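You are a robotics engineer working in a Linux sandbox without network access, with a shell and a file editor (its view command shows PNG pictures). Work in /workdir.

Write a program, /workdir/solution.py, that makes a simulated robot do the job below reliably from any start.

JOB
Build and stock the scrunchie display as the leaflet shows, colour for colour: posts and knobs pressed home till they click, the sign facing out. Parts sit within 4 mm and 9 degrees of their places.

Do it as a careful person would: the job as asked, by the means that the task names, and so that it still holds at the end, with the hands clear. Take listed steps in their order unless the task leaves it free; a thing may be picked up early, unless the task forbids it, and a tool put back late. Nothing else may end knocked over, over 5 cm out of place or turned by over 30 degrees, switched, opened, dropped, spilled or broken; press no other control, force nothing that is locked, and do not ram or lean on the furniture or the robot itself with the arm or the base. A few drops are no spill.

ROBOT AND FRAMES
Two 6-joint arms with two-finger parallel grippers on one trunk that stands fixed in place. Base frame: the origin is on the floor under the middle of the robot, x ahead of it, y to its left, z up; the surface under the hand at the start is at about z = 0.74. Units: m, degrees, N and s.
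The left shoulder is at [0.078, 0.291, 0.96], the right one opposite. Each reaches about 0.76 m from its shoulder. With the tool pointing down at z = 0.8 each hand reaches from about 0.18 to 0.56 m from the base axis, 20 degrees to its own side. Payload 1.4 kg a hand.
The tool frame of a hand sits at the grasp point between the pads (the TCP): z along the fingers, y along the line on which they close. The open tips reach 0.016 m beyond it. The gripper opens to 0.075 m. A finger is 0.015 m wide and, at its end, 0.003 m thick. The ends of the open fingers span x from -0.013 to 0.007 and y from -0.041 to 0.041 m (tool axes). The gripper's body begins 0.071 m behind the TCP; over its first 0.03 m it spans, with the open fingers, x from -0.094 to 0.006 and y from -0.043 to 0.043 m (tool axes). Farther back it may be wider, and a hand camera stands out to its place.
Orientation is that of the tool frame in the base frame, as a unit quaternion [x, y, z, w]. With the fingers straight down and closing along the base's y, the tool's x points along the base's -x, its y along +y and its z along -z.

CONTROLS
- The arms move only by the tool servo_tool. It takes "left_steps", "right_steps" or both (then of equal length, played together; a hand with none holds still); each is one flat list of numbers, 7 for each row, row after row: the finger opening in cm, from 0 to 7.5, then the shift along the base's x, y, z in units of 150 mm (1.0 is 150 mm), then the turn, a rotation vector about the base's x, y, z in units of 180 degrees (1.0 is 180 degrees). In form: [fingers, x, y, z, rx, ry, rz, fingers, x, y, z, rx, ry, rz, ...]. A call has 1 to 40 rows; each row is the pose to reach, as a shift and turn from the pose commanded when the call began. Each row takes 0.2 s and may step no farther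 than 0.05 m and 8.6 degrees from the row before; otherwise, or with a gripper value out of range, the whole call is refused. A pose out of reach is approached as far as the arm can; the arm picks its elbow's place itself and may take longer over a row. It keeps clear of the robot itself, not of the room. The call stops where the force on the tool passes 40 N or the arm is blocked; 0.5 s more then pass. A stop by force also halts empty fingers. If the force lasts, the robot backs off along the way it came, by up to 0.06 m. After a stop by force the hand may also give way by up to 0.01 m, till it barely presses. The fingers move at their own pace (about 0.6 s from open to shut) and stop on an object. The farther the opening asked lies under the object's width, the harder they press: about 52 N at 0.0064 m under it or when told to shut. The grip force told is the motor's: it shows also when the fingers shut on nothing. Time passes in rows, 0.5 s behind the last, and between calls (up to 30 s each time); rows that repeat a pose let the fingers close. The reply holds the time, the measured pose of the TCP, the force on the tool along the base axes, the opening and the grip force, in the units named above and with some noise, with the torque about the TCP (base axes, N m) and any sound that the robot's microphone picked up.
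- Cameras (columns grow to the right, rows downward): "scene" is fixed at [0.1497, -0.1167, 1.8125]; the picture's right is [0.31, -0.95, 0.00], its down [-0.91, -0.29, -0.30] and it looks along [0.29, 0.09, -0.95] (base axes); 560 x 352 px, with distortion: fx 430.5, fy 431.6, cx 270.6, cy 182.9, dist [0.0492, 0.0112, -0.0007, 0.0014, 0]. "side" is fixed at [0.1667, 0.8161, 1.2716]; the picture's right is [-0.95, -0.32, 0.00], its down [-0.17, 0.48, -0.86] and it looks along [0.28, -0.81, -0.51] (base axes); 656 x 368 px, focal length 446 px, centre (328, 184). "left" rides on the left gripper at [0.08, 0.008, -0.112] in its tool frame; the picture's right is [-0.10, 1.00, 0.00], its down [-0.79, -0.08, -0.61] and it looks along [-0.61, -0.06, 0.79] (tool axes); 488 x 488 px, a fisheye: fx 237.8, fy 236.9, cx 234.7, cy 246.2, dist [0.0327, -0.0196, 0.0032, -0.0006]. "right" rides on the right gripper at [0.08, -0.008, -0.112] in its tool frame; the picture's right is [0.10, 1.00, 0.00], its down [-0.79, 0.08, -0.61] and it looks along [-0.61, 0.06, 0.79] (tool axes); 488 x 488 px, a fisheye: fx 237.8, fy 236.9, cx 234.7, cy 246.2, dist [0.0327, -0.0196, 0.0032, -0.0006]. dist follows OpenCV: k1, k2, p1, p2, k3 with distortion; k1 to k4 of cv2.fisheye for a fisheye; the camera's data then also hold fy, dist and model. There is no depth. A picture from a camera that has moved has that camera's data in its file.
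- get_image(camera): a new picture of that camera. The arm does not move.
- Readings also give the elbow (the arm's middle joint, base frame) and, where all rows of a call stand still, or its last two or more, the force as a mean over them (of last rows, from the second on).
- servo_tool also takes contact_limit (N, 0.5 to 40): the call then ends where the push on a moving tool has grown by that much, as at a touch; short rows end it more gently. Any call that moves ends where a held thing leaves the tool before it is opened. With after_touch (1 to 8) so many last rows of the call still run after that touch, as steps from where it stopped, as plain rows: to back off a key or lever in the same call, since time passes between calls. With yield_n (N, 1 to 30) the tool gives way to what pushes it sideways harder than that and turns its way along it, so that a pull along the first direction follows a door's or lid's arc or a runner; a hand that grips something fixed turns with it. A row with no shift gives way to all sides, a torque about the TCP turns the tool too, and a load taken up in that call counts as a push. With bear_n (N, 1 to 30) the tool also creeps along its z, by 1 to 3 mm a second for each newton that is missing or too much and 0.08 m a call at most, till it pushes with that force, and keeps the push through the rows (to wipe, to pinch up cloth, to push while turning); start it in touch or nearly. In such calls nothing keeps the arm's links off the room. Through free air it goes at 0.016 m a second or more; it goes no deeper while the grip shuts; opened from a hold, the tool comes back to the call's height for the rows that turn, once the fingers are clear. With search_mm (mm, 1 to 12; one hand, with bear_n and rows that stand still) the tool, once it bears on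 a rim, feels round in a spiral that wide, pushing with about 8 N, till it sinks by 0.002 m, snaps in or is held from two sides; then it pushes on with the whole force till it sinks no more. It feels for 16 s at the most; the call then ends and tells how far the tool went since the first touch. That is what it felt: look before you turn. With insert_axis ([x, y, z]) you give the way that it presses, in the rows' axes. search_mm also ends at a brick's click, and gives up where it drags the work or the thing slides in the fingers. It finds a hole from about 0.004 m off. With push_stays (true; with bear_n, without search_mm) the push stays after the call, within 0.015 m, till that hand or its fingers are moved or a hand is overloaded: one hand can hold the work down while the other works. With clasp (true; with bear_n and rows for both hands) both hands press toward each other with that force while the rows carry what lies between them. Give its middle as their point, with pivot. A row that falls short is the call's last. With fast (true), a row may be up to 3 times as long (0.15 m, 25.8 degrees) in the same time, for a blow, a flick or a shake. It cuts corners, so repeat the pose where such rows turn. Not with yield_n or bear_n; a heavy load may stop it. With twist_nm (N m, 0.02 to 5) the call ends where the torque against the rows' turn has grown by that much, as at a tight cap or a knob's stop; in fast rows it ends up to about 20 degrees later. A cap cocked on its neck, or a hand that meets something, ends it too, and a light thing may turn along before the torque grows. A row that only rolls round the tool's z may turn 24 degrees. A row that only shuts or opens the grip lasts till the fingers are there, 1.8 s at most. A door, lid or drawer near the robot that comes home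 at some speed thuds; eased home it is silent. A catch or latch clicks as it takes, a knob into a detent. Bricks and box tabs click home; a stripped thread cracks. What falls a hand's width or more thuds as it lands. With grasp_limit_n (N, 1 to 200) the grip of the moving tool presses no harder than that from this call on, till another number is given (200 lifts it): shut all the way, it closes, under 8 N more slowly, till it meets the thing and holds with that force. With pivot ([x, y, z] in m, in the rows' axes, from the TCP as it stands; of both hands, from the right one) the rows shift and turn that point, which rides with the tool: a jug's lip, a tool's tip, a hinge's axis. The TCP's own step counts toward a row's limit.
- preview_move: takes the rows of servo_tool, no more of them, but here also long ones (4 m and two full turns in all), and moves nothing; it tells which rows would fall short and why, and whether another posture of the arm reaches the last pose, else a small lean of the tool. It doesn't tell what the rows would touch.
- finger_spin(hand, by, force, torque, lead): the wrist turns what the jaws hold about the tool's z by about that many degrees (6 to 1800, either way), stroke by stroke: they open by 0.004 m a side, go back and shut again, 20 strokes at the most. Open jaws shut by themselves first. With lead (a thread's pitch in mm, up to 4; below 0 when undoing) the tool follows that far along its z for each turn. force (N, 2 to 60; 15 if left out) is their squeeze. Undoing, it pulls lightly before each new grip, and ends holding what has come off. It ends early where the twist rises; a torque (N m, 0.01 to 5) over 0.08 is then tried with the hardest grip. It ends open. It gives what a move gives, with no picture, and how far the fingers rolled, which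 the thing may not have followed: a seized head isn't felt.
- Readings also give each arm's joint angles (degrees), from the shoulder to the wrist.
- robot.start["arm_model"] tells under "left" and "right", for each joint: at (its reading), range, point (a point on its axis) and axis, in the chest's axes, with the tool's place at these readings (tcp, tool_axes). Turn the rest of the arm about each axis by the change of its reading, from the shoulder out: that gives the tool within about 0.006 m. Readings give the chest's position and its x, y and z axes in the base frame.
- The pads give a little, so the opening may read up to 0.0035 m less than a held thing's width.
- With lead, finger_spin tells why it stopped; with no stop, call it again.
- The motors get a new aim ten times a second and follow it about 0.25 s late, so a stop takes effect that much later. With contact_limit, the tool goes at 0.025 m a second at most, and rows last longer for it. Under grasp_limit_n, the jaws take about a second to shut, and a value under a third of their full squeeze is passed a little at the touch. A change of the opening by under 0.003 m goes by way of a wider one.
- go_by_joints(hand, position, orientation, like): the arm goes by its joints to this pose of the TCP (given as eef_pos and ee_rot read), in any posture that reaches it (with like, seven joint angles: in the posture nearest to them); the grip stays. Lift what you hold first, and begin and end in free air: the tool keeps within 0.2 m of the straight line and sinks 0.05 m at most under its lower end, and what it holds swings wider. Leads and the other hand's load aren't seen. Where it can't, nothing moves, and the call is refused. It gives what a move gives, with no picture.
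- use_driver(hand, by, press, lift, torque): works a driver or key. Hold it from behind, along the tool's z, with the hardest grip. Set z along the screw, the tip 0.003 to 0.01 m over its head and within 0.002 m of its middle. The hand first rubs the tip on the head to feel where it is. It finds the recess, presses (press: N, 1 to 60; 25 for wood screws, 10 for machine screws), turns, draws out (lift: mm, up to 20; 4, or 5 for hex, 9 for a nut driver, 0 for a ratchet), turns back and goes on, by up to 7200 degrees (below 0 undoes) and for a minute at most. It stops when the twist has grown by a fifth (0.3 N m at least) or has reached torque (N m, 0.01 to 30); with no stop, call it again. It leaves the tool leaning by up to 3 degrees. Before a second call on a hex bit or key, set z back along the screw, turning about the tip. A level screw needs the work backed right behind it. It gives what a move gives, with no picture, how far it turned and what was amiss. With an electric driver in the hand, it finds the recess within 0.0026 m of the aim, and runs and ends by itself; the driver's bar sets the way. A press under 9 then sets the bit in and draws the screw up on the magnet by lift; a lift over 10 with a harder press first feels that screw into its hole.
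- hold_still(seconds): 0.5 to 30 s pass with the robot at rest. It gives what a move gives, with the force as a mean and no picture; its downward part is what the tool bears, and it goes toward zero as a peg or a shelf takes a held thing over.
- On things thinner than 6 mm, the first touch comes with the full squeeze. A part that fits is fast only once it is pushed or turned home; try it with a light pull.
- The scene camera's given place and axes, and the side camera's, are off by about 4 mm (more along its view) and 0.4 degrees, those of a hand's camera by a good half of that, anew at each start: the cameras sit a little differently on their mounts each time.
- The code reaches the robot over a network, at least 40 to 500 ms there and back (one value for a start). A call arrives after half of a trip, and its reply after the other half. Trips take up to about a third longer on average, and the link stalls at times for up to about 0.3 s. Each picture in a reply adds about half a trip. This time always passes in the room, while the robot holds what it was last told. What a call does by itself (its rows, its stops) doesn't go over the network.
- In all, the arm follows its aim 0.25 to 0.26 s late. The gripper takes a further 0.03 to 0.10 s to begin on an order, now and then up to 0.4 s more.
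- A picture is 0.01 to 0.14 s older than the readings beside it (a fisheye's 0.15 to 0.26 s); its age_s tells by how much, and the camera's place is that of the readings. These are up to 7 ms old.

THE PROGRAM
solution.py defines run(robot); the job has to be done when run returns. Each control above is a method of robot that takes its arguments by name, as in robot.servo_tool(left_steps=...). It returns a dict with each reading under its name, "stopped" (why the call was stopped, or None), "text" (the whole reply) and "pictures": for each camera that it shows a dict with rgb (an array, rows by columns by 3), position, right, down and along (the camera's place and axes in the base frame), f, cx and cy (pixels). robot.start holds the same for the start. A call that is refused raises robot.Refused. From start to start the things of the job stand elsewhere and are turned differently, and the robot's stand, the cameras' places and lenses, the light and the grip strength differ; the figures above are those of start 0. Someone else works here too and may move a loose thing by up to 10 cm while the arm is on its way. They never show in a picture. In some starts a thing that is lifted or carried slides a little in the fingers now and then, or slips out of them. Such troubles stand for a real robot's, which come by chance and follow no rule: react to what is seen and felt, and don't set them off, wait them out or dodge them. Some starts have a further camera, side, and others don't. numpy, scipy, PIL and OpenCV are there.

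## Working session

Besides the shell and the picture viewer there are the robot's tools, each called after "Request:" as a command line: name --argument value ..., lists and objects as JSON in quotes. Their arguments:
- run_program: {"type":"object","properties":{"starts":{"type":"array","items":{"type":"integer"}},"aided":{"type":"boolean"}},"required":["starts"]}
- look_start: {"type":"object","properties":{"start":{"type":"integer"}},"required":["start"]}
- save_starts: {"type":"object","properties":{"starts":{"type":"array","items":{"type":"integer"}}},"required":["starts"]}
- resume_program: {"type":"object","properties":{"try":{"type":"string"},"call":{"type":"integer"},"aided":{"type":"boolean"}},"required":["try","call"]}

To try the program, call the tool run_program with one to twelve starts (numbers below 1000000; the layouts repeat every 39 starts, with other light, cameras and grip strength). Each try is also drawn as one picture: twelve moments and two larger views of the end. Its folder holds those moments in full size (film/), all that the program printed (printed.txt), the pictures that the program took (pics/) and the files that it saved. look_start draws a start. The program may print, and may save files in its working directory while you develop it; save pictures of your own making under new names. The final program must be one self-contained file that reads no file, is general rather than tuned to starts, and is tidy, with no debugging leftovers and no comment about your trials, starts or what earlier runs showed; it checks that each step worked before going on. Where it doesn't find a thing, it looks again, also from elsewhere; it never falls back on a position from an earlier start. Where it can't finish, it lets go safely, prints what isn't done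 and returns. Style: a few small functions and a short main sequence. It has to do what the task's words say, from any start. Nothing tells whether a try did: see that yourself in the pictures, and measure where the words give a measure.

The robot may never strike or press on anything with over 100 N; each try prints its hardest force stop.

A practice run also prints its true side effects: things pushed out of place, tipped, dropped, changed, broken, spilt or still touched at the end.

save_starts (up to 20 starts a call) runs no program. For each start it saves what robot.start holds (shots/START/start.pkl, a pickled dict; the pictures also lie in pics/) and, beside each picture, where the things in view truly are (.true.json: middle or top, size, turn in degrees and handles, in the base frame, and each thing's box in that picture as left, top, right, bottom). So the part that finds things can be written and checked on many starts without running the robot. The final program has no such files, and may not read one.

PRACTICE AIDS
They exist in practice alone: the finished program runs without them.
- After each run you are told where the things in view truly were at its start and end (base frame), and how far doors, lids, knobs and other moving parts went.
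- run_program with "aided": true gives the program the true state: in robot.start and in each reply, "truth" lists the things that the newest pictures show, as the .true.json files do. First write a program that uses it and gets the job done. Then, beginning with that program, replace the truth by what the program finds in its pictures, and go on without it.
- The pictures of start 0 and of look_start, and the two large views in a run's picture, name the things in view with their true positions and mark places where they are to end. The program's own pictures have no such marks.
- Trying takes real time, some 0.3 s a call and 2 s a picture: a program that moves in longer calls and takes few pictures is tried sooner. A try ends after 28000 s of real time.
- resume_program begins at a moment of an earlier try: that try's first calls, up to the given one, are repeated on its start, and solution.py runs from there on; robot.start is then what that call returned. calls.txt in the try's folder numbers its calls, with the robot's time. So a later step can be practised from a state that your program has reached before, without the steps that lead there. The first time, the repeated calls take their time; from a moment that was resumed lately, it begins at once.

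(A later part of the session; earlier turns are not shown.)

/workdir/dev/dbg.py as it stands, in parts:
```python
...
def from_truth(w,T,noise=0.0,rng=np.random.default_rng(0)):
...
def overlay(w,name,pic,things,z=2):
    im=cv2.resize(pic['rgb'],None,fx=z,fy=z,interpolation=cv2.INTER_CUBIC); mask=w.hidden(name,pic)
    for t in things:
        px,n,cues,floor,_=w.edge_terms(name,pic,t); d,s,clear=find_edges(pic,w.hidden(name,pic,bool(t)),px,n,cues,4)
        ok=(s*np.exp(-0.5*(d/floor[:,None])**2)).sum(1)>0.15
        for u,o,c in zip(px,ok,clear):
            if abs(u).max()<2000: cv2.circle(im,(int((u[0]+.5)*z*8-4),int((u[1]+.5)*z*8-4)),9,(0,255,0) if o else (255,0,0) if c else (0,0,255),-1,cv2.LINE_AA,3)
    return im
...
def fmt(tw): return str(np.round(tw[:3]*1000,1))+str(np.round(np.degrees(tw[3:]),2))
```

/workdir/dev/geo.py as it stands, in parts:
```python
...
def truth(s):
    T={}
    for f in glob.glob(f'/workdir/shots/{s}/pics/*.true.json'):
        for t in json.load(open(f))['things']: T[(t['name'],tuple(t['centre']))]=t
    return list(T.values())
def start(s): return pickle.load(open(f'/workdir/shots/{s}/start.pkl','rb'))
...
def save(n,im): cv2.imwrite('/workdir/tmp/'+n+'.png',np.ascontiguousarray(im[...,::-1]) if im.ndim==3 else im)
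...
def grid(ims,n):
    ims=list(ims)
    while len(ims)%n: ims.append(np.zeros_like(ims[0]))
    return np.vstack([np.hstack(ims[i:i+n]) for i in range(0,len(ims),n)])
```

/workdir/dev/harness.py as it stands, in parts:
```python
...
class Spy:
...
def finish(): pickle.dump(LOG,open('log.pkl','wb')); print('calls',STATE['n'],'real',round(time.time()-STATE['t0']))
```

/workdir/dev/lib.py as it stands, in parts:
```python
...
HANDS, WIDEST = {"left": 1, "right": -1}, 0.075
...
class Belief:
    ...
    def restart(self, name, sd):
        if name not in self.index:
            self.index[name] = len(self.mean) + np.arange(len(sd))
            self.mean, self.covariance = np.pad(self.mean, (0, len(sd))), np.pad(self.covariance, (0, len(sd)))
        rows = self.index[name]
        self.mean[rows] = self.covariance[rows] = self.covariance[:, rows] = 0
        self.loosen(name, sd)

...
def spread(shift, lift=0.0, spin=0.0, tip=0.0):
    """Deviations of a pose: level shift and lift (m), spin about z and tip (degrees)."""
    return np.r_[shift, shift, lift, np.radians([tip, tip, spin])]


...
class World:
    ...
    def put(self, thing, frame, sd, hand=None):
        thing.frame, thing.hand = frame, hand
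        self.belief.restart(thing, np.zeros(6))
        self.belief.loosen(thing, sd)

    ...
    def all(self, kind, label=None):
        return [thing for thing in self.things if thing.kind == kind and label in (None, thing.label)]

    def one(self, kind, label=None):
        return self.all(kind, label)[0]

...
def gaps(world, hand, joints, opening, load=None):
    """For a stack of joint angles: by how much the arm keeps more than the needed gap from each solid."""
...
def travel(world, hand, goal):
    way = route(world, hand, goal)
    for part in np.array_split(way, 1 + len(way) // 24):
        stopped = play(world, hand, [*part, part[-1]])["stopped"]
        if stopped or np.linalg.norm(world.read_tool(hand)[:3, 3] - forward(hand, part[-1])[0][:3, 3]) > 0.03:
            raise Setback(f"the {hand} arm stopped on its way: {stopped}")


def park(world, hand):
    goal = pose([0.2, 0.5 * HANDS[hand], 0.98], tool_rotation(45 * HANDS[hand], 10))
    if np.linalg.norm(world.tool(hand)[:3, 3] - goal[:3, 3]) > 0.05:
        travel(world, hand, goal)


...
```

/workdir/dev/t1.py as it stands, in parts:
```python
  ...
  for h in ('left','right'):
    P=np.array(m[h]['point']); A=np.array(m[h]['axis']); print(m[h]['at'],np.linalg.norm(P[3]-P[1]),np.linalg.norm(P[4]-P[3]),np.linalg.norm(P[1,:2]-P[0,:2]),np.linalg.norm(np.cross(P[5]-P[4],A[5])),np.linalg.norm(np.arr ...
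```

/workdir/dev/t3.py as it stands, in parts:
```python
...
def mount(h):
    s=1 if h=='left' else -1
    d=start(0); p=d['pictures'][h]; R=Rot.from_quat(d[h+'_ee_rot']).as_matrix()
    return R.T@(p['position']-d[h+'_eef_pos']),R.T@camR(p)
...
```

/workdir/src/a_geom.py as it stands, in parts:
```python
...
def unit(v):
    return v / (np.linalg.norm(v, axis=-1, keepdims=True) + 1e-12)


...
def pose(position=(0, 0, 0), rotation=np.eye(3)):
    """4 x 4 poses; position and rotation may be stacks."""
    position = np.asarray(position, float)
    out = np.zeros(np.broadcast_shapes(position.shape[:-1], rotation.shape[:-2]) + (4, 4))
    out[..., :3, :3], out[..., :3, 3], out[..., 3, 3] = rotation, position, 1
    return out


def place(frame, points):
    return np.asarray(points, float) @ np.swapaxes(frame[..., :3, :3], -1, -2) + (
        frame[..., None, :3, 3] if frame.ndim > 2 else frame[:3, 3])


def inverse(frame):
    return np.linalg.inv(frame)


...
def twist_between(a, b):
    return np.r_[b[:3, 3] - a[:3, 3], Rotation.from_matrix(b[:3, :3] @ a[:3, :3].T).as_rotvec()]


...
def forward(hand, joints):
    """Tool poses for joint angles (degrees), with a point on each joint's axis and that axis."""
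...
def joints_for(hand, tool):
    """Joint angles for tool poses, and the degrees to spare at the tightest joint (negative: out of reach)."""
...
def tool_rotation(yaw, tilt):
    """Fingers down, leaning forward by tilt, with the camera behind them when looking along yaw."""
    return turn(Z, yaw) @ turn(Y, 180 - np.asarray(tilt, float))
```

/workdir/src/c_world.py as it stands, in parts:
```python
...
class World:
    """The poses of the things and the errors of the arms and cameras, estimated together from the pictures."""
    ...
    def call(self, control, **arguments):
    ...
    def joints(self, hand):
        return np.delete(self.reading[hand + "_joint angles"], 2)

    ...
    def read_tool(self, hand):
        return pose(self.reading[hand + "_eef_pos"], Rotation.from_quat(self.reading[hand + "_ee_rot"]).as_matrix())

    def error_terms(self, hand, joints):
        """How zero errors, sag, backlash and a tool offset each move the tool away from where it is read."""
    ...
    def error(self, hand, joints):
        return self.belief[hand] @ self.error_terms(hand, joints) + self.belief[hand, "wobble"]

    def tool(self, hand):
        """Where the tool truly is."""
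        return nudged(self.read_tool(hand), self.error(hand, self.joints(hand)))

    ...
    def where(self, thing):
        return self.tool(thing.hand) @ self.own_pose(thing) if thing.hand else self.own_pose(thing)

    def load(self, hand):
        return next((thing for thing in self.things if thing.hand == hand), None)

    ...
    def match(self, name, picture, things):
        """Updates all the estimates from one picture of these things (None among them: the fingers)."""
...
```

Request:
run_program --starts '[39,40,41,42]' --aided true

```text
start 39: the program ran to its end; ended at 51 s after 25 calls; force stops 0; side effects: none; picture: runs/009_start39/film.png
truly, at the start (base frame, m): display plinth middle [0.35, 0.074, 0.766], turned 10.0 degrees; pink sample scrunchie middle [0.372, 0.283, 0.762], turned 12.0 degrees; green sample scrunchie middle [0.367, -0.054, 0.762], turned -12.0 degrees; green sample scrunchie middle [0.463, -0.052, 0.762], turned -49.0 degrees; cream sample scrunchie middle [0.22, -0.224, 0.762], turned -116.0 degrees; pink sample scrunchie middle [0.521, 0.215, 0.762], turned -53.0 degrees; gold sample scrunchie middle [0.306, -0.142, 0.762], turned -176.0 degrees; gold sample scrunchie middle [0.268, 0.351, 0.762], turned 8.0 degrees; green sample scrunchie middle [0.493, -0.326, 0.762], turned -55.0 degrees; cream sample scrunchie middle [0.557, 0.347, 0.762], turned -44.0 degrees; name sign middle [0.517, -0.095, 0.778], turned -90.0 degrees; short post middle [0.517, 0.07, 0.79], turned -90.0 degrees; post knob middle [0.394, -0.38, 0.752], turned -9.0 degrees; tall post middle [0.517, 0.01, 0.81], turned -90.0 degrees; post knob middle [0.278, -0.084, 0.764], turned -160.0 degrees; medium post middle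 [0.517, 0.13, 0.8], turned -90.0 degrees
truly, at the end (base frame, m): display plinth middle [0.35, 0.074, 0.766], turned 10.0 degrees; pink sample scrunchie middle [0.372, 0.283, 0.762], turned 12.0 degrees; green sample scrunchie middle [0.367, -0.054, 0.762], turned -12.0 degrees; green sample scrunchie middle [0.463, -0.052, 0.762], turned -49.0 degrees; cream sample scrunchie middle [0.22, -0.224, 0.762], turned -116.0 degrees; pink sample scrunchie middle [0.521, 0.215, 0.762], turned -53.0 degrees; gold sample scrunchie middle [0.306, -0.142, 0.762], turned -176.0 degrees; gold sample scrunchie middle [0.268, 0.351, 0.762], turned 8.0 degrees; green sample scrunchie middle [0.493, -0.326, 0.762], turned -55.0 degrees; cream sample scrunchie middle [0.557, 0.347, 0.762], turned -44.0 degrees; name sign middle [0.517, -0.095, 0.778], turned -90.0 degrees; short post middle [0.517, 0.07, 0.79], turned -90.0 degrees; post knob middle [0.394, -0.38, 0.752], turned -9.0 degrees; tall post middle [0.517, 0.01, 0.81], turned -90.0 degrees; post knob middle [0.278, -0.084, 0.764], turned -160.0 degrees; medium post middle [0.517, 0.13, 0.8], turned -90.0 degrees
[0]
calls 25 real 52

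start 40: the program ran to its end; ended at 35 s after 19 calls; force stops 0; side effects: none; picture: runs/009_start40/film.png
truly, at the start (base frame, m): display plinth middle [0.462, 0.103, 0.766], turned -84.0 degrees; pink sample scrunchie middle [0.369, 0.461, 0.762], turned -56.0 degrees; green sample scrunchie middle [0.571, -0.074, 0.762], turned 83.0 degrees; green sample scrunchie middle [0.526, 0.332, 0.762], turned 163.0 degrees; cream sample scrunchie middle [0.336, -0.202, 0.762], turned 178.0 degrees; pink sample scrunchie middle [0.488, 0.537, 0.75], turned 165.0 degrees; gold sample scrunchie middle [0.369, -0.109, 0.762], turned -139.0 degrees; gold sample scrunchie middle [0.57, 0.433, 0.762], turned -54.0 degrees; green sample scrunchie middle [0.595, -0.217, 0.762], turned 179.0 degrees; cream sample scrunchie middle [0.336, 0.174, 0.762], turned 60.0 degrees; name sign middle [0.617, 0.005, 0.778], turned -90.0 degrees; short post middle [0.617, 0.17, 0.79], turned -90.0 degrees; post knob middle [0.342, -0.023, 0.764], turned 172.0 degrees; tall post middle [0.617, 0.11, 0.81], turned -90.0 degrees; post knob middle [0.567, 0.077, 0.764], turned 57.0 degrees; medium post middle [0.617, 0.23, 0.8], turned -90.0 degrees
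truly, at the end (base frame, m): display plinth middle [0.462, 0.103, 0.766], turned -84.0 degrees; pink sample scrunchie middle [0.369, 0.461, 0.762], turned -56.0 degrees; green sample scrunchie middle [0.571, -0.074, 0.762], turned 83.0 degrees; green sample scrunchie middle [0.526, 0.332, 0.762], turned 163.0 degrees; cream sample scrunchie middle [0.336, -0.202, 0.762], turned 178.0 degrees; pink sample scrunchie middle [0.488, 0.537, 0.75], turned 165.0 degrees; gold sample scrunchie middle [0.369, -0.109, 0.762], turned -139.0 degrees; gold sample scrunchie middle [0.57, 0.433, 0.762], turned -54.0 degrees; green sample scrunchie middle [0.595, -0.217, 0.762], turned 179.0 degrees; cream sample scrunchie middle [0.336, 0.174, 0.762], turned 60.0 degrees; name sign middle [0.617, 0.005, 0.778], turned -90.0 degrees; short post middle [0.617, 0.17, 0.79], turned -90.0 degrees; post knob middle [0.342, -0.023, 0.764], turned 172.0 degrees; tall post middle [0.617, 0.11, 0.81], turned -90.0 degrees; post knob middle [0.567, 0.077, 0.764], turned 57.0 degrees; medium post middle [0.617, 0.23, 0.8], turned -90.0 degrees
[1]
Traceback (most recent call last):
  File "solution.py", line 16, in run
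    travel(w,hand,pose(pl*[1,1,0]+[0.02,0,0.92],tool_rotation(head+35*side,20))); pic(hand)
    ~~~~~~^^^^^^^^^^^^^^^^^^^^^^^^^^^^^^^^^^^^^^^^^^^^^^^^^^^^^^^^^^^^^^^^^^^^^^
  File "/workdir/dev/lib.py", line 700, in travel
    raise Setback(f"the {hand} arm stopped on its way: {stopped}")
lib.Setback: the right arm stopped on its way: None
calls 19 real 35

start 41: the program ran to its end; ended at 54 s after 26 calls; force stops 0; side effects: none; picture: runs/009_start41/film.png
truly, at the start (base frame, m): display plinth middle [0.427, 0.06, 0.766], turned 104.0 degrees; pink sample scrunchie middle [0.408, 0.381, 0.762], turned -21.0 degrees; green sample scrunchie middle [0.515, -0.22, 0.762], turned 82.0 degrees; green sample scrunchie middle [0.269, 0.161, 0.762], turned -99.0 degrees; cream sample scrunchie middle [0.348, -0.339, 0.759], turned -25.0 degrees; pink sample scrunchie middle [0.529, 0.358, 0.762], turned 166.0 degrees; gold sample scrunchie middle [0.374, -0.161, 0.762], turned 19.0 degrees; gold sample scrunchie middle [0.269, 0.402, 0.758], turned 55.0 degrees; green sample scrunchie middle [0.591, -0.271, 0.762], turned 100.0 degrees; cream sample scrunchie middle [0.579, 0.221, 0.762], turned -148.0 degrees; name sign middle [0.567, -0.095, 0.778], turned -90.0 degrees; short post middle [0.567, 0.07, 0.79], turned -90.0 degrees; post knob middle [0.293, -0.074, 0.764], turned 115.0 degrees; tall post middle [0.567, 0.01, 0.81], turned -90.0 degrees; post knob middle [0.446, -0.126, 0.764], turned 1.0 degrees; medium post middle [0.567, 0.13, 0.8], turned -90.0 degrees
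truly, at the end (base frame, m): display plinth middle [0.427, 0.06, 0.766], turned 104.0 degrees; pink sample scrunchie middle [0.408, 0.381, 0.762], turned -21.0 degrees; green sample scrunchie middle [0.515, -0.22, 0.762], turned 82.0 degrees; green sample scrunchie middle [0.269, 0.161, 0.762], turned -99.0 degrees; cream sample scrunchie middle [0.348, -0.339, 0.759], turned -25.0 degrees; pink sample scrunchie middle [0.529, 0.358, 0.762], turned 166.0 degrees; gold sample scrunchie middle [0.374, -0.161, 0.762], turned 19.0 degrees; gold sample scrunchie middle [0.269, 0.402, 0.758], turned 55.0 degrees; green sample scrunchie middle [0.591, -0.271, 0.762], turned 100.0 degrees; cream sample scrunchie middle [0.579, 0.221, 0.762], turned -148.0 degrees; name sign middle [0.567, -0.095, 0.778], turned -90.0 degrees; short post middle [0.567, 0.07, 0.79], turned -90.0 degrees; post knob middle [0.293, -0.074, 0.764], turned 115.0 degrees; tall post middle [0.567, 0.01, 0.81], turned -90.0 degrees; post knob middle [0.446, -0.126, 0.764], turned 1.0 degrees; medium post middle [0.567, 0.13, 0.8], turned -90.0 degrees
[2]
calls 26 real 56

start 42: the program ran to its end; ended at 58 s after 26 calls; force stops 0; side effects: none; picture: runs/009_start42/film.png
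truly, at the start (base frame, m): display plinth middle [0.438, -0.062, 0.766], turned 102.0 degrees; pink sample scrunchie middle [0.316, 0.165, 0.762], turned 93.0 degrees; green sample scrunchie middle [0.286, -0.055, 0.762], turned 29.0 degrees; green sample scrunchie middle [0.311, 0.306, 0.762], turned -138.0 degrees; cream sample scrunchie middle [0.329, -0.289, 0.762], turned 9.0 degrees; pink sample scrunchie middle [0.436, 0.265, 0.762], turned -11.0 degrees; gold sample scrunchie middle [0.355, -0.417, 0.75], turned -92.0 degrees; gold sample scrunchie middle [0.573, 0.304, 0.762], turned -149.0 degrees; green sample scrunchie middle [0.566, -0.378, 0.762], turned 70.0 degrees; cream sample scrunchie middle [0.466, 0.385, 0.75], turned 71.0 degrees; name sign middle [0.567, -0.145, 0.778], turned -90.0 degrees; short post middle [0.567, 0.02, 0.79], turned -90.0 degrees; post knob middle [0.598, -0.224, 0.764], turned 66.0 degrees; tall post middle [0.567, -0.04, 0.81], turned -90.0 degrees; post knob middle [0.314, -0.202, 0.764], turned 169.0 degrees; medium post middle [0.567, 0.08, 0.8], turned -90.0 degrees
truly, at the end (base frame, m): display plinth middle [0.438, -0.062, 0.766], turned 102.0 degrees; pink sample scrunchie middle [0.316, 0.165, 0.762], turned 93.0 degrees; green sample scrunchie middle [0.286, -0.055, 0.762], turned 29.0 degrees; green sample scrunchie middle [0.311, 0.306, 0.762], turned -138.0 degrees; cream sample scrunchie middle [0.329, -0.289, 0.762], turned 9.0 degrees; pink sample scrunchie middle [0.436, 0.265, 0.762], turned -11.0 degrees; gold sample scrunchie middle [0.355, -0.417, 0.75], turned -92.0 degrees; gold sample scrunchie middle [0.573, 0.304, 0.762], turned -149.0 degrees; green sample scrunchie middle [0.566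, -0.378, 0.762], turned 70.0 degrees; cream sample scrunchie middle [0.466, 0.385, 0.75], turned 71.0 degrees; name sign middle [0.567, -0.145, 0.778], turned -90.0 degrees; short post middle [0.567, 0.02, 0.79], turned -90.0 degrees; post knob middle [0.598, -0.224, 0.764], turned 66.0 degrees; tall post middle [0.567, -0.04, 0.81], turned -90.0 degrees; post knob middle [0.314, -0.202, 0.764], turned 169.0 degrees; medium post middle [0.567, 0.08, 0.8], turned -90.0 degrees
[3]
calls 26 real 60
```

```bash
ls /workdir/runs
```

```text
003_start28
004_start28
005_start7
006_start28
007_start22
008_start22
009_start39
009_start40
009_start41
009_start42
```

```bash
cd /workdir/dev; export OMP_NUM_THREADS=1; cat > t11.py <<'EOF'
from dbg import *
import sys
for d in sorted(glob.glob('../runs/009*')):
    st,out=pickle.load(open(d+'/survey.pkl','rb')); s=int(d.split('start')[1])%39
    class F: start=st
    w=World(F); from_truth(w,geo.truth(s),0.005); mat,pl=w.one('mat'),w.one('plinth'); print(s)
    for name,pic,rd,play,T in out:
        w.reading=rd; w.play=dict(play)
        if name=='scene': w.match(name,pic,[mat,pl]); print(' scene',round(mat.support,2),round(pl.support,2)); continue
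        w.belief.restart((name,'wobble'),spread(0.0008,0.0008,0.2,0.2)); a=w.tool(name); w.match(name,pic,[None,mat,pl])
        t=[x for x in T if 'plinth' in x['name']][0]
        print(' ',name,'innov',fmt(twist_between(a,w.tool(name))),'wob',fmt(w.belief[name,'wobble']),round(mat.support,2),round(pl.support,2),'mount',fmt(w.belief[name,'mount']),'pl',((w.where(pl)[:2,3]-t['centre'][:2])*1000).round(1))
bad=[]
for s in range(40):
    class F: start=geo.start(s)
    for name in HANDS:
        w=World(F); from_truth(w,geo.truth(s),0.004); mat,pl=w.one('mat'),w.one('plinth'); pic=F.start['pictures'][name]
        parts,sup,clear=w.match(name,pic,[None,mat,pl]); n=len(parts[0][0])
        r=(round(sup[:n].mean(),2),round(mat.support,2),round(pl.support,2))
        if min(r)<0.55: print(s,name,r,fmt(w.error(name,w.joints(name)))); bad.append(cv2.resize(overlay(w,name,pic,[None,mat,pl])[:700],None,fx=.5,fy=.5,interpolation=cv2.INTER_AREA))
geo.save('a',geo.grid(bad[:16],4))
EOF
python t11.py | sed 's/np.float64//g'
```

```text
0
 scene 0.85 0.67
  left innov [1.5 0.1 2.4][ 0.01 -2.08 -1.21] wob [-0.2 -0.  -0.1][ 0.   -0.05 -0.  ] 0.73 0.83 mount [0.2 0.5 0.1][-0.09 -0.03  0.02] pl [ 2.7 -0.1]
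  left innov [ 0.  -1.6 -1.1][ 0.49 -0.26  0.  ] wob [-0.3 -0.4 -0. ][ 0.14 -0.1   0.04] 0.81 0.72 mount [ 0.3  0.4 -0.1][-0.08 -0.03  0.  ] pl [4.6 0.1]
  left innov [-0.2 -1.1  1. ][ 0.71 -0.77 -0.29] wob [-0.1 -0.1  0.3][ 0.09 -0.07  0.02] 0.59 0.79 mount [ 0.1  0.4 -0.1][-0.08  0.05 -0.01] pl [6.3 1. ]
  right innov [3.6 0.7 3.3][-0.1  -0.67 -0.87] wob [0.1 0.  0. ][-0.01  0.01 -0.  ] 0.69 0.83 mount [ 1.1  2.6 -2.1][-0.05  0.05 -0.03] pl [5.9 0.8]
  right innov [ 0.7 -2.5 -4.4][-0.48  0.11 -0.03] wob [ 0.3 -0.3 -0.5][-0.   -0.04 -0.05] 0.71 0.73 mount [ 1.3  2.6 -2.4][-0.1   0.03 -0.04] pl [5.2 0.2]
  right innov [ 0.6 -1.2 -1.7][-0.3  -0.39 -0.  ] wob [-0.  -0.  -0.1][-0.01 -0.05 -0.  ] 0.56 0.78 mount [ 1.2  2.6 -2.5][-0.1   0.09 -0.06] pl [5.3 0.3]
1
 scene 0.81 0.78
  left innov [2.6 1.1 2.8][ 2.18 -2.53 -2.37] wob [-0.3 -0.2 -0.2][ 0.05 -0.09 -0.01] 0.71 0.86 mount [ 4.3 -0.8 -1. ][-0.03 -0.05 -0.01] pl [ 4.5 -0.9]
  left innov [ 1.4 -3.6  0.6][-0.29 -0.45 -0.01] wob [-0.2 -0.5 -0. ][ 0.01 -0.03 -0.  ] 0.68 0.83 mount [ 4.4 -0.7 -1.5][ 0.   -0.03 -0.01] pl [ 6.3 -0.9]
  left innov [ 0.  -5.1  1.7][ 0.58 -0.24 -0.19] wob [-0.1 -0.4  0.5][ 0.11 -0.02  0.07] 0.68 0.84 mount [ 4.4 -0.7 -1.5][ 0.02 -0.   -0.03] pl [8.6 0.3]
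  right innov [7.6 6.3 6.9][ 1.48 -2.16 -3.42] wob [0.  0.1 0. ][-0.02  0.   -0.01] 0.69 0.77 mount [-1.7  4.5 -1.6][-0.08 -0.01 -0.02] pl [ 8.5 -0.3]
2
 scene 0.8 0.78
  left innov [-0.9  1.1  1.5][0.98 0.93 4.95] wob [ 0.1 -0.   0.1][0.01 0.03 0.02] 0.58 0.86 mount [-2.2  0.9 -0. ][-0.15  0.06  0.03] pl [0.9 0.3]
  left innov [-2.1  2.9 -2.4][ 0.32  0.44 -0.04] wob [ 0.1  0.3 -0.2][-0.   -0.02 -0.01] 0.72 0.81 mount [-2.2  0.9 -0. ][-0.19  0.03  0.06] pl [-0.5  0.7]
  left innov [-0.4  1.  -1.1][-0.02  0.18  0.48] wob [-0.1  0.  -0.1][-0.02 -0.02  0.03] 0.7 0.86 mount [-2.1  0.9 -0.2][-0.23  0.05  0.06] pl [-1.  -0.4]
  right innov [-0.8  0.7  2.9][-0.48 -0.63 -2.4 ] wob [-0.1  0.  -0. ][-0.01 -0.02 -0.01] 0.61 0.82 mount [ 1.8 -0.1 -3.8][-0.06 -0.05  0.02] pl [-0.5 -0.5]
  right innov [-2.1  0.8 -4.2][-0.12 -0.08  0.12] wob [-0.2  0.1 -0.3][-0.01 -0.05  0.09] 0.71 0.81 mount [ 1.9 -0.2 -4. ][-0.09 -0.05 -0.02] pl [0.2 0.3]
  right innov [-3.2  1.1 -1.1][-0.44 -0.27  0.02] wob [-0.3  0.  -0. ][-0.03 -0.08 -0.06] 0.51 0.86 mount [ 1.8 -0.2 -4.1][-0.1   0.02 -0.03] pl [1.1 1. ]
3
 scene 0.83 0.71
  left innov [3.6 0.7 2.5][ 1.58 -2.59  0.3 ] wob [-0.2 -0.1 -0.1][ 0.03 -0.05 -0.  ] 0.72 0.86 mount [-1.   0.4 -1.7][-0.   -0.05  0.  ] pl [4.2 2. ]
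  left innov [-1.3 -1.9 -4.7][ 0.38 -0.34 -0.06] wob [-0.2 -0.5 -0.4][ 0.13 -0.13 -0.01] 0.65 0.83 mount [-1.1  0.3 -1.6][ 0.01 -0.01 -0.04] pl [6.3 1.6]
  left innov [-1.6 -2.8  0.4][ 0.89 -0.55 -0.27] wob [-0.2 -0.1  0.1][ 0.11 -0.07  0.03] 0.63 0.86 mount [-1.2  0.3 -1.7][ 0.03  0.08 -0.08] pl [8.5 1.8]
  right innov [ 0.4 -3.8  1.1][ 0.32  5.08 -1.47] wob [ 0.7 -0.1  0.3][ 0.02  0.2  -0.01] 0.71 0.79 mount [-1.9 -0.5  2.9][-0.15  0.28  0.09] pl [3.7 0.4]
  right innov [ -0.4 -11.   -1.7][-1.3   0.47  0.07] wob [ 0.9 -1.6 -0.1][-0.17 -0.11 -0.01] 0.65 0.81 mount [-1.8 -0.6  3.5][-0.22  0.18  0.11] pl [-0.1 -1.7]
  right innov [  4.5 -12.9  -5.2][ 0.26  0.29 -0.79] wob [ 0.2 -0.8 -0.3][0.15 0.01 0.11] 0.58 0.86 mount [-1.7 -0.6  3.2][-0.24  0.18  0.1 ] pl [-2.3 -1.2]
6 left ((0.81), (0.5), (0.84)) [-4.   6.4  2. ][1.97 0.75 1.41]
27 left ((0.76), (0.47), (0.63)) [-0.9 -1.3  8.1][-1.37 -1.06  1.32]
```

View /workdir/tmp/a.png

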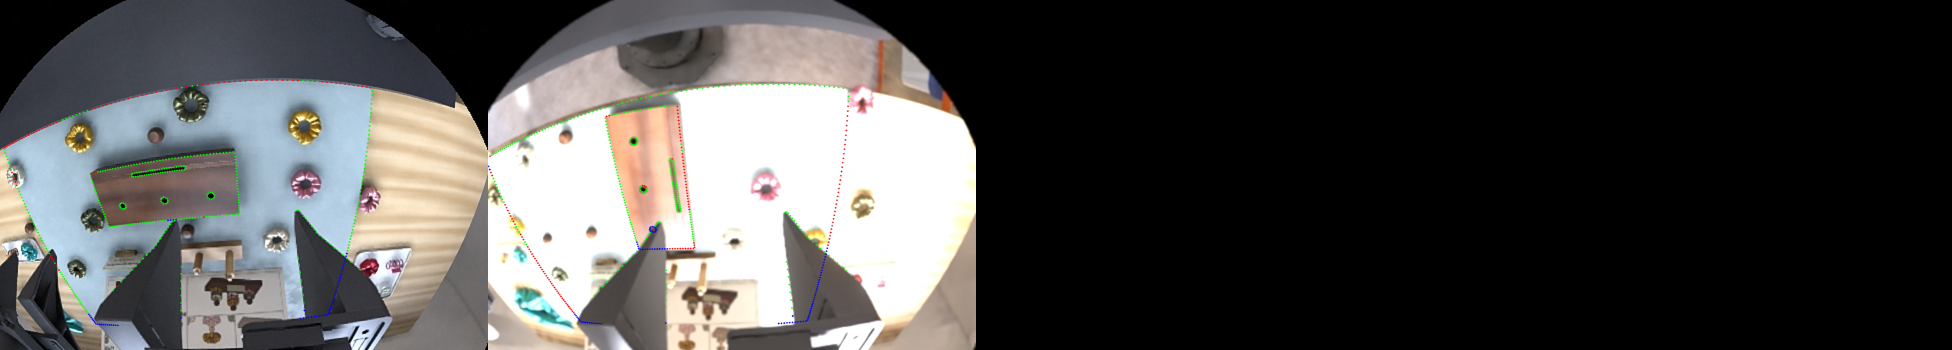

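```bash
cd /workdir; cat > solution.py <<'EOF'
import sys; sys.path.insert(0,'/workdir/dev')
from harness import *
import geo, traceback
def run(robot):
    w=World(Spy(robot,1)); out=[]; rng=np.random.default_rng(1)
    def pic(name):
        w.call('hold_still',seconds=0.5); o=w.call('get_image',camera=name)
        out.append((name,o['pictures'][name],{a:b for a,b in w.reading.items() if a not in('pictures','truth')},dict(w.play),o.get('truth')))
    try:
        st=[s for s in range(39) if all(any(t['name']==u['name'] and np.allclose(t['centre'],u['centre'],atol=0.003) for u in geo.truth(s)) for t in robot.start['truth'] if 'knob' not in t['name'])]
        dbg.from_truth(w,geo.truth(st[0])); pl=w.where(w.one('plinth'))[:3,3]
        hand='right' if st[0]==3 else 'left'; park(w,'left' if hand=='right' else 'right')
        while len(out)<24:
            T=pose(pl*[1,1,0]+rng.uniform([-0.12,-0.2,0.83],[0.12,0.2,0.95]),tool_rotation(rng.uniform(-140,140),rng.uniform(-10,50)))
            j,sp=w.joints_for(hand,T[None])
            if sp[0]<5 or gaps(w,hand,j,0.075).min()<0.025: continue
            cam=T@w.mount[hand]; v=unit(place(inverse(cam),pl))
            if v[2]<0.8 or v[1]>0.15: continue
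            travel(w,hand,T); pic(hand); print(dbg.fmt(twist_between(T,w.tool(hand))),file=open('miss.txt','a'))
    except Exception: traceback.print_exc(file=sys.stdout)
    pickle.dump((robot.start,out),open('survey.pkl','wb')); finish()
EOF
```

```text
(no output)
```

Request:
run_program --starts '[40,42]' --aided true

```text
start 40: the program ran to its end; ended at 126 s after 77 calls; force stops 0; side effects: none; picture: runs/010_start40/film.png
truly, at the start (base frame, m): display plinth middle [0.462, 0.103, 0.766], turned -84.0 degrees; pink sample scrunchie middle [0.369, 0.461, 0.762], turned -56.0 degrees; green sample scrunchie middle [0.571, -0.074, 0.762], turned 83.0 degrees; green sample scrunchie middle [0.526, 0.332, 0.762], turned 163.0 degrees; cream sample scrunchie middle [0.336, -0.202, 0.762], turned 178.0 degrees; pink sample scrunchie middle [0.488, 0.537, 0.75], turned 165.0 degrees; gold sample scrunchie middle [0.369, -0.109, 0.762], turned -139.0 degrees; gold sample scrunchie middle [0.57, 0.433, 0.762], turned -54.0 degrees; green sample scrunchie middle [0.595, -0.217, 0.762], turned 179.0 degrees; cream sample scrunchie middle [0.336, 0.174, 0.762], turned 60.0 degrees; name sign middle [0.617, 0.005, 0.778], turned -90.0 degrees; short post middle [0.617, 0.17, 0.79], turned -90.0 degrees; post knob middle [0.342, -0.023, 0.764], turned 172.0 degrees; tall post middle [0.617, 0.11, 0.81], turned -90.0 degrees; post knob middle [0.567, 0.077, 0.764], turned 57.0 degrees; medium post middle [0.617, 0.23, 0.8], turned -90.0 degrees
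truly, at the end (base frame, m): display plinth middle [0.462, 0.103, 0.766], turned -84.0 degrees; pink sample scrunchie middle [0.369, 0.461, 0.762], turned -56.0 degrees; green sample scrunchie middle [0.571, -0.074, 0.762], turned 83.0 degrees; green sample scrunchie middle [0.526, 0.332, 0.762], turned 163.0 degrees; cream sample scrunchie middle [0.336, -0.202, 0.762], turned 178.0 degrees; pink sample scrunchie middle [0.488, 0.537, 0.75], turned 165.0 degrees; gold sample scrunchie middle [0.369, -0.109, 0.762], turned -139.0 degrees; gold sample scrunchie middle [0.57, 0.433, 0.762], turned -54.0 degrees; green sample scrunchie middle [0.595, -0.217, 0.762], turned 179.0 degrees; cream sample scrunchie middle [0.336, 0.174, 0.762], turned 60.0 degrees; name sign middle [0.617, 0.005, 0.778], turned -90.0 degrees; short post middle [0.617, 0.17, 0.79], turned -90.0 degrees; post knob middle [0.342, -0.023, 0.764], turned 172.0 degrees; tall post middle [0.617, 0.11, 0.81], turned -90.0 degrees; post knob middle [0.567, 0.077, 0.764], turned 57.0 degrees; medium post middle [0.617, 0.23, 0.8], turned -90.0 degrees
calls 77 real 154

start 42: the program ran to its end; ended at 153 s after 78 calls; force stops 0; side effects: none; picture: runs/010_start42/film.png
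truly, at the start (base frame, m): display plinth middle [0.438, -0.062, 0.766], turned 102.0 degrees; pink sample scrunchie middle [0.316, 0.165, 0.762], turned 93.0 degrees; green sample scrunchie middle [0.286, -0.055, 0.762], turned 29.0 degrees; green sample scrunchie middle [0.311, 0.306, 0.762], turned -138.0 degrees; cream sample scrunchie middle [0.329, -0.289, 0.762], turned 9.0 degrees; pink sample scrunchie middle [0.436, 0.265, 0.762], turned -11.0 degrees; gold sample scrunchie middle [0.355, -0.417, 0.75], turned -92.0 degrees; gold sample scrunchie middle [0.573, 0.304, 0.762], turned -149.0 degrees; green sample scrunchie middle [0.566, -0.378, 0.762], turned 70.0 degrees; cream sample scrunchie middle [0.466, 0.385, 0.75], turned 71.0 degrees; name sign middle [0.567, -0.145, 0.778], turned -90.0 degrees; short post middle [0.567, 0.02, 0.79], turned -90.0 degrees; post knob middle [0.598, -0.224, 0.764], turned 66.0 degrees; tall post middle [0.567, -0.04, 0.81], turned -90.0 degrees; post knob middle [0.314, -0.202, 0.764], turned 169.0 degrees; medium post middle [0.567, 0.08, 0.8], turned -90.0 degrees
truly, at the end (base frame, m): display plinth middle [0.438, -0.062, 0.766], turned 102.0 degrees; pink sample scrunchie middle [0.316, 0.165, 0.762], turned 93.0 degrees; green sample scrunchie middle [0.286, -0.055, 0.762], turned 29.0 degrees; green sample scrunchie middle [0.311, 0.306, 0.762], turned -138.0 degrees; cream sample scrunchie middle [0.329, -0.289, 0.762], turned 9.0 degrees; pink sample scrunchie middle [0.436, 0.265, 0.762], turned -11.0 degrees; gold sample scrunchie middle [0.355, -0.417, 0.75], turned -92.0 degrees; gold sample scrunchie middle [0.573, 0.304, 0.762], turned -149.0 degrees; green sample scrunchie middle [0.566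, -0.378, 0.762], turned 70.0 degrees; cream sample scrunchie middle [0.466, 0.385, 0.75], turned 71.0 degrees; name sign middle [0.567, -0.145, 0.778], turned -90.0 degrees; short post middle [0.567, 0.02, 0.79], turned -90.0 degrees; post knob middle [0.598, -0.224, 0.764], turned 66.0 degrees; tall post middle [0.567, -0.04, 0.81], turned -90.0 degrees; post knob middle [0.314, -0.202, 0.764], turned 169.0 degrees; medium post middle [0.567, 0.08, 0.8], turned -90.0 degrees
calls 78 real 175
```

```bash
cd /workdir/dev; export OMP_NUM_THREADS=1; cat > t12.py <<'EOF'
from dbg import *
import sys
res={}
for d in sorted(glob.glob('../runs/010*')):
    st,out=pickle.load(open(d+'/survey.pkl','rb')); s=int(d.split('start')[1])%39
    class F: start=st
    w=World(F); from_truth(w,geo.truth(s),0.0); mat,pl=w.one('mat'),w.one('plinth'); print(s,st['chest position'],st['chest axes'])
    w.put(pl,w.where(pl),spread(0.0001,0,0.3)); w.put(mat,w.where(mat),spread(0.003,0,0.5))
    for rep in range(2):
      rows=[]; ims=[]
      for name,pic,rd,play,T in out:
        w.reading=rd; w.play=dict(play)
        w.belief.restart((name,'wobble'),spread(0.004,0.004,0.8,0.8)); a=w.tool(name); w.match(name,pic,[None,mat,pl])
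        i=np.r_[w.belief.index[name],w.belief.index[name,'wobble']]; A=np.hstack([w.error_terms(name,w.joints(name)).T,np.eye(6)]); C=A@w.belief.covariance[np.ix_(i,i)]@A.T
        rows.append((w.joints(name),play[name],w.error(name,w.joints(name)),C,w.error_terms(name,w.joints(name)),w.read_tool(name)))
        ims.append(overlay(w,name,pic,[None,mat,pl])[:700])
        if rep: print(' ',w.joints(name).round(0),'wob',fmt(w.belief[name,'wobble']),round(mat.support,2),round(pl.support,2),'fk',fmt(twist_between(forward(name,w.joints(name))[0],w.read_tool(name))))
    print(np.degrees(w.belief[name][:17]).round(2),fmt(w.belief[name][17:]),fmt(w.belief[name,'mount']))
    res[s]=(name,rows)
pickle.dump(res,open('/workdir/tmp/cal.pkl','wb'))
geo.save('a',geo.grid(ims[:4],2))
EOF
python t12.py | sed 's/np.float64//g'; head -12 ../runs/010_start42/miss.txt
```

```text
1 [-0.0002, -0.0002, 0.9601] [[1.0, -0.0002, 0.0], [0.0002, 1.0, 0.0], [0.0, 0.0, 1.0]]
  [ 6. 47. 63. 78. 87. 20.] wob [-2.7  1.6 -2. ][-0.18 -0.63 -0.15] 0.76 0.7 fk [-0.4 -0.   0.1][-0.08  0.04 -0.06]
  [ 19.  57.  44.  81.  98. 100.] wob [-4.5  2.3 -2.7][-0.1  -0.42  0.1 ] 0.44 0.86 fk [ 0.4 -0.2  0.6][-0.09 -0.15  0.1 ]
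  [ 10.  48.  68.  57.  42. -82.] wob [-2.7  0.7 -2.5][-0.01 -0.26  0.17] 0.52 0.7 fk [-0.3 -0.1 -0.2][ 0.05  0.14 -0.09]
  [ -2.  28.  92.  44.  53. -63.] wob [-1.3  2.1  0.5][ 0.2  -0.24  0.08] 0.63 0.86 fk [0.5 0.1 0.1][ 0.07 -0.09 -0.02]
  [ 34.  10. 104.  40.  95.  11.] wob [-1.1 -2.4  3.5][ 0.19  0.21 -0.01] 0.7 0.85 fk [-0.  -0.   0.3][-0.08 -0.11 -0.04]
  [ 14.  16. 117.  39.  87. -21.] wob [-0.4 -0.6  2.3][-0.02  0.3  -0.1 ] 0.79 0.83 fk [ 0.1 -0.2  0.2][-0.04 -0.05  0.01]
  [ 39.  30.  88.  61. 107.  85.] wob [-1.6 -2.1  0.8][-0.15 -0.11  0.13] 0.82 0.85 fk [0.1 0.2 0. ][-0.06 -0.09 -0.04]
  [  8.  30.  80.  55.  82. -29.] wob [-0.5  0.8  0.6][-0.01 -0.1  -0.12] 0.77 0.86 fk [-0.2 -0.2  0.1][-0.02  0.01  0.02]
  [ 9. 61. 39. 82. 82. 82.] wob [-5.5  3.9 -3.2][-0.06 -0.42  0.21] 0.51 0.86 fk [ 0.3 -0.1 -0.1][-0.03 -0.06  0.01]
  [ 37.  49.  56.  74.  87. -67.] wob [-2.8 -0.2 -1.8][ 0.23 -0.1   0.26] 0.64 0.86 fk [0.4 0.2 0.7][-0.08 -0.07 -0.02]
  [16. 53. 54. 74. 95. 95.] wob [-3.6  0.1 -1.8][-0.27 -0.43 -0.15] 0.43 0.86 fk [ 0.   0.1 -0. ][ 0.05 -0.01  0.02]
  [  2.  27. 102.  52.  90.   5.] wob [-0.4  0.9  0.4][-0.25 -0.02 -0.1 ] 0.76 0.83 fk [-0.1  0.1 -0.2][ 0.04  0.03 -0.04]
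  [36. 36. 89. 53. 95. 64.] wob [-1.7 -2.6  0.1][-0.19 -0.07 -0.05] 0.78 0.83 fk [-0.3 -0.2  0.3][-0.03 -0.07 -0.12]
  [ 15.   7. 115.  58.  93. -92.] wob [-0.2 -2.9  3.3][ 0.11 -0.06 -0.16] 0.76 0.86 fk [-0.1  0.4 -0.1][0.   0.01 0.  ]
  [27. 24. 94. 48. 97. 26.] wob [ 0.5 -1.1  1. ][-0.07 -0.18  0.08] 0.72 0.85 fk [-0.2 -0.2  0.3][ 0.01 -0.09  0.04]
  [ 25.  30.  82.  57.  80. -44.] wob [-1.5 -1.7  1. ][ 0.   -0.29  0.02] 0.73 0.8 fk [ 0.   0.  -0.1][-0.04 -0.05 -0.05]
  [ 36.  21. 115.  44.  95. -85.] wob [-1.  -3.3 -0.2][ 0.16 -0.45  0.14] 0.77 0.76 fk [-0.1  0.1 -0.1][0.1  0.02 0.06]
  [ 28.  29.  80.  66.  86. -37.] wob [-2.6 -2.6  0.6][-0.05 -0.6  -0.1 ] 0.84 0.71 fk [ 0.1  0.1 -0.1][-0.01 -0.1   0.09]
  [ 23.  19. 111.  37.  75. -47.] wob [-0.4 -2.1  0.6][ 0.04 -0.21 -0.02] 0.73 0.74 fk [-0.4  0.   0.1][-0.01  0.09 -0.01]
  [ 10.  26.  92.  62.  90. -45.] wob [ 0.1 -0.3  1.5][ 0.17 -0.08 -0.11] 0.86 0.79 fk [-0.2 -0.2 -0.2][-0.08  0.06  0.03]
  [ 17.  22. 108.  29.  81. -22.] wob [-0.   0.7  0.2][-0.02 -0.04  0.21] 0.73 0.73 fk [-0.1  0.1 -0.2][-0.01  0.03 -0.02]
  [ 14.  24.  96.  55.  84. -50.] wob [-0.2 -1.   0.9][-0.   -0.34  0.05] 0.66 0.67 fk [-0.1  0.1 -0.1][-0.    0.03 -0.01]
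  [ -4.  48.  54.  64.  60. -62.] wob [-4.4  3.  -1.7][ 0.01 -0.29  0.16] 0.58 0.7 fk [-0.  -0.4 -0.6][-0.02  0.06 -0.06]
  [38. 36. 75. 58. 92. 10.] wob [-2.1 -1.  -1.6][-0.   -0.13  0.12] 0.71 0.85 fk [ 0.1 -0.3  0.5][-0.07 -0.02 -0.08]
[ 1.32 -2.46  2.49 -3.32  1.96 -1.77  1.25  0.67 -0.25  1.12  0.    0.02 -0.06 -0.14 -0.03 -0.09 -0.  ] [ 0.   0.  -1.5][-0.03 -0.21  0.03] [ 4.1 -0.7 -1.4][0.01 0.11 0.  ]
3 [-0.0002, -0.0, 0.9599] [[1.0, -0.0002, 0.0], [0.0002, 1.0, 0.0], [0.0, 0.0, 1.0]]
  [  8.  22.  95.  53.  65. -68.] wob [-0.   3.6 -0.2][ 0.43 -0.08  0.08] 0.51 0.7 fk [-0.1  0.1  0.2][-0.11 -0.03  0.04]
  [ -5.   2. 123.  36.  54. -60.] wob [-0.2  5.7 -5.3][ 0.82  0.04 -0.48] 0.53 0.79 fk [-0.1  0.4  0.1][ 0.08 -0.1  -0.03]
  [  6.  12. 114.  43.  43. -75.] wob [-0.3  2.  -4.5][0.32 0.48 0.26] 0.54 0.79 fk [-0.2 -0.  -0.3][ 0.09  0.08 -0.03]
  [ 42.  16.  96.  56. 113.  62.] wob [ 1.5 -2.6 -3.2][-0.25  0.56  0.25] 0.79 0.84 fk [-0.4  0.2 -0.5][-0.06  0.04  0.08]
  [51. 46. 68. 65. 99. 86.] wob [ 4.8 -2.8  2.1][-0.87  0.31  0.37] 0.81 0.86 fk [-0.   0.2  0.1][ 0.07 -0.01  0.03]
  [ 41.  37.  84.  60.  86. -98.] wob [ 8.8 -5.5  3.8][-0.29 -0.28 -0.1 ] 0.7 0.86 fk [-0.1  0.   0.4][0.06 0.07 0.01]
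  [  4.  11. 122.  35.  60. -67.] wob [ 0.4  3.4 -2.5][ 0.6  -0.03 -0.25] 0.46 0.8 fk [0.3 0.  0.5][-0.04 -0.08 -0.02]
  [ 33.  14. 112.  38.  86. -13.] wob [-0.3 -4.2 -2.3][-0.07  0.32  0.35] 0.82 0.83 fk [0.3 0.  0. ][-0.07  0.08 -0.01]
  [ 34.  59.  47.  76.  99. -79.] wob [6.6 1.9 3.3][-0.09  0.11  0.17] 0.46 0.7 fk [ 0.2 -0.3  0.5][0.05 0.   0.03]
  [  5.  26. 103.  34.  73. -42.] wob [1.  4.4 1.5][ 0.58  0.39 -0.12] 0.71 0.7 fk [ 0.   0.2 -0. ][-0.09 -0.09 -0.04]
  [ 32.  26. 105.  44.  90.   4.] wob [ 1.7 -1.6  2.5][-0.1   0.18  0.22] 0.81 0.85 fk [-0.3 -0.6 -0.2][-0.03  0.06  0.05]
  [ 21.  15. 122.  22.  69. -43.] wob [ 0.1 -3.2 -0.7][ 0.17 -0.01 -0.31] 0.51 0.82 fk [-0.1  0.3 -0.3][-0.05  0.04  0.1 ]
  [ 11.  41.  72.  68.  90. -40.] wob [5.5 5.3 3.6][-0.01  0.34 -0.08] 0.69 0.46 fk [-0.   0.   0.2][ 0.03  0.   -0.1 ]
  [ 18.   3. 109.  63.  82. -52.] wob [ 1.6 -0.3 -2.6][ 0.26 -0.09  0.4 ] 0.82 0.82 fk [0.4 0.2 0.6][ 0.02 -0.12  0.01]
  [ 34.  20. 106.  50.  76. -70.] wob [ 2.5 -6.1 -0.6][-0.49 -0.03  0.21] 0.49 0.68 fk [-0.3  0.1  0.4][ 0.11  0.03 -0.08]
  [ 15.  42.  66.  79.  92. -18.] wob [5.4 4.3 3.6][ 0.01  0.29 -0.14] 0.68 0.67 fk [-0.3 -0.5 -0.1][ 0.11  0.03 -0.08]
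  [ 39.  30.  85.  53. 100.  38.] wob [ 1.6 -0.5  1.5][-0.25  0.6   0.26] 0.72 0.85 fk [-0.3  0.1  0.2][ 0.08 -0.07  0.08]
  [ 36.  40.  66.  78. 104. 107.] wob [7.1 0.8 1.6][-0.19  0.37 -0.16] 0.78 0.83 fk [-0.6  0.1  0.1][-0.    0.03 -0.06]
  [ 37.  33.  73.  75.  97. 102.] wob [ 5.3 -1.2  2.2][-0.07  0.07  0.  ] 0.83 0.7 fk [ 0.1 -0.  -0.4][ 0.02  0.14 -0.05]
  [ -4.  45.  58.  79.  44. -92.] wob [4.7 4.1 1.3][ 0.45  0.35 -0.16] 0.44 0.86 fk [ 0.1  0.6 -0.1][0.1  0.07 0.03]
  [ 44.  47.  67.  64. 112.  85.] wob [3.1 1.  1.9][-0.39  0.37  0.33] 0.76 0.73 fk [-0.3 -0.1  0.3][0.   0.09 0.  ]
  [  5.   4. 113.  34.  61. -41.] wob [-0.4  2.9 -4.9][ 0.6   0.18 -0.48] 0.51 0.8 fk [-0.4 -0.1 -0.4][ 0.09  0.09 -0.01]
  [20. 34. 78. 68. 86. 90.] wob [2.  5.2 2.5][0.11 0.37 0.06] 0.59 0.86 fk [0.1 0.2 0.1][ 0.02 -0.03 -0.01]
  [ 38.  51.  54.  77.  76. -98.] wob [ 7.5 -2.1  2.1][-0.68  0.02  0.21] 0.69 0.72 fk [0.3 0.5 0.4][0.03 0.01 0.02]
[-1.81  3.58 -4.07  6.39 -0.65  0.48 -1.87  0.61  3.98 -4.32  0.   -0.33 -0.08  0.11  0.01 -0.01 -0.08] [-1.8  0.3  2.1][-0.01 -0.33 -0.01] [-1.9 -0.8  3. ][-0.31  0.28  0.06]
[-0.1 -0.  -1.1][-0.05 -0.12  0.06]
[ 0.4  0.9 -0.6][-0.01 -0.2   0.12]
[ 0.7  1.8 -0.5][-0.09  0.11 -0.06]
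[-0.3 -1.1 -2.5][-0.16  0.24 -0.02]
[ 1.1 -1.3  0.9][ 0.1   0.07 -0.05]
[ 0.5 -0.1 -0.8][-0.03 -0.05 -0.03]
[-0.3  0.1 -2.2][ 0.05 -0.02  0.09]
[-0.5 -0.5 -0. ][-0.14  0.3  -0.1 ]
[-0.1 -0.6 -0.6][-0.09  0.27  0.06]
[-0.2  1.  -0.6][-0.05 -0.14 -0.01]
[-1.3 -1.7 -0. ][-0.05  0.29  0.07]
[ 0.2  0.7 -1.2][-0.12  0.12  0.06]
```

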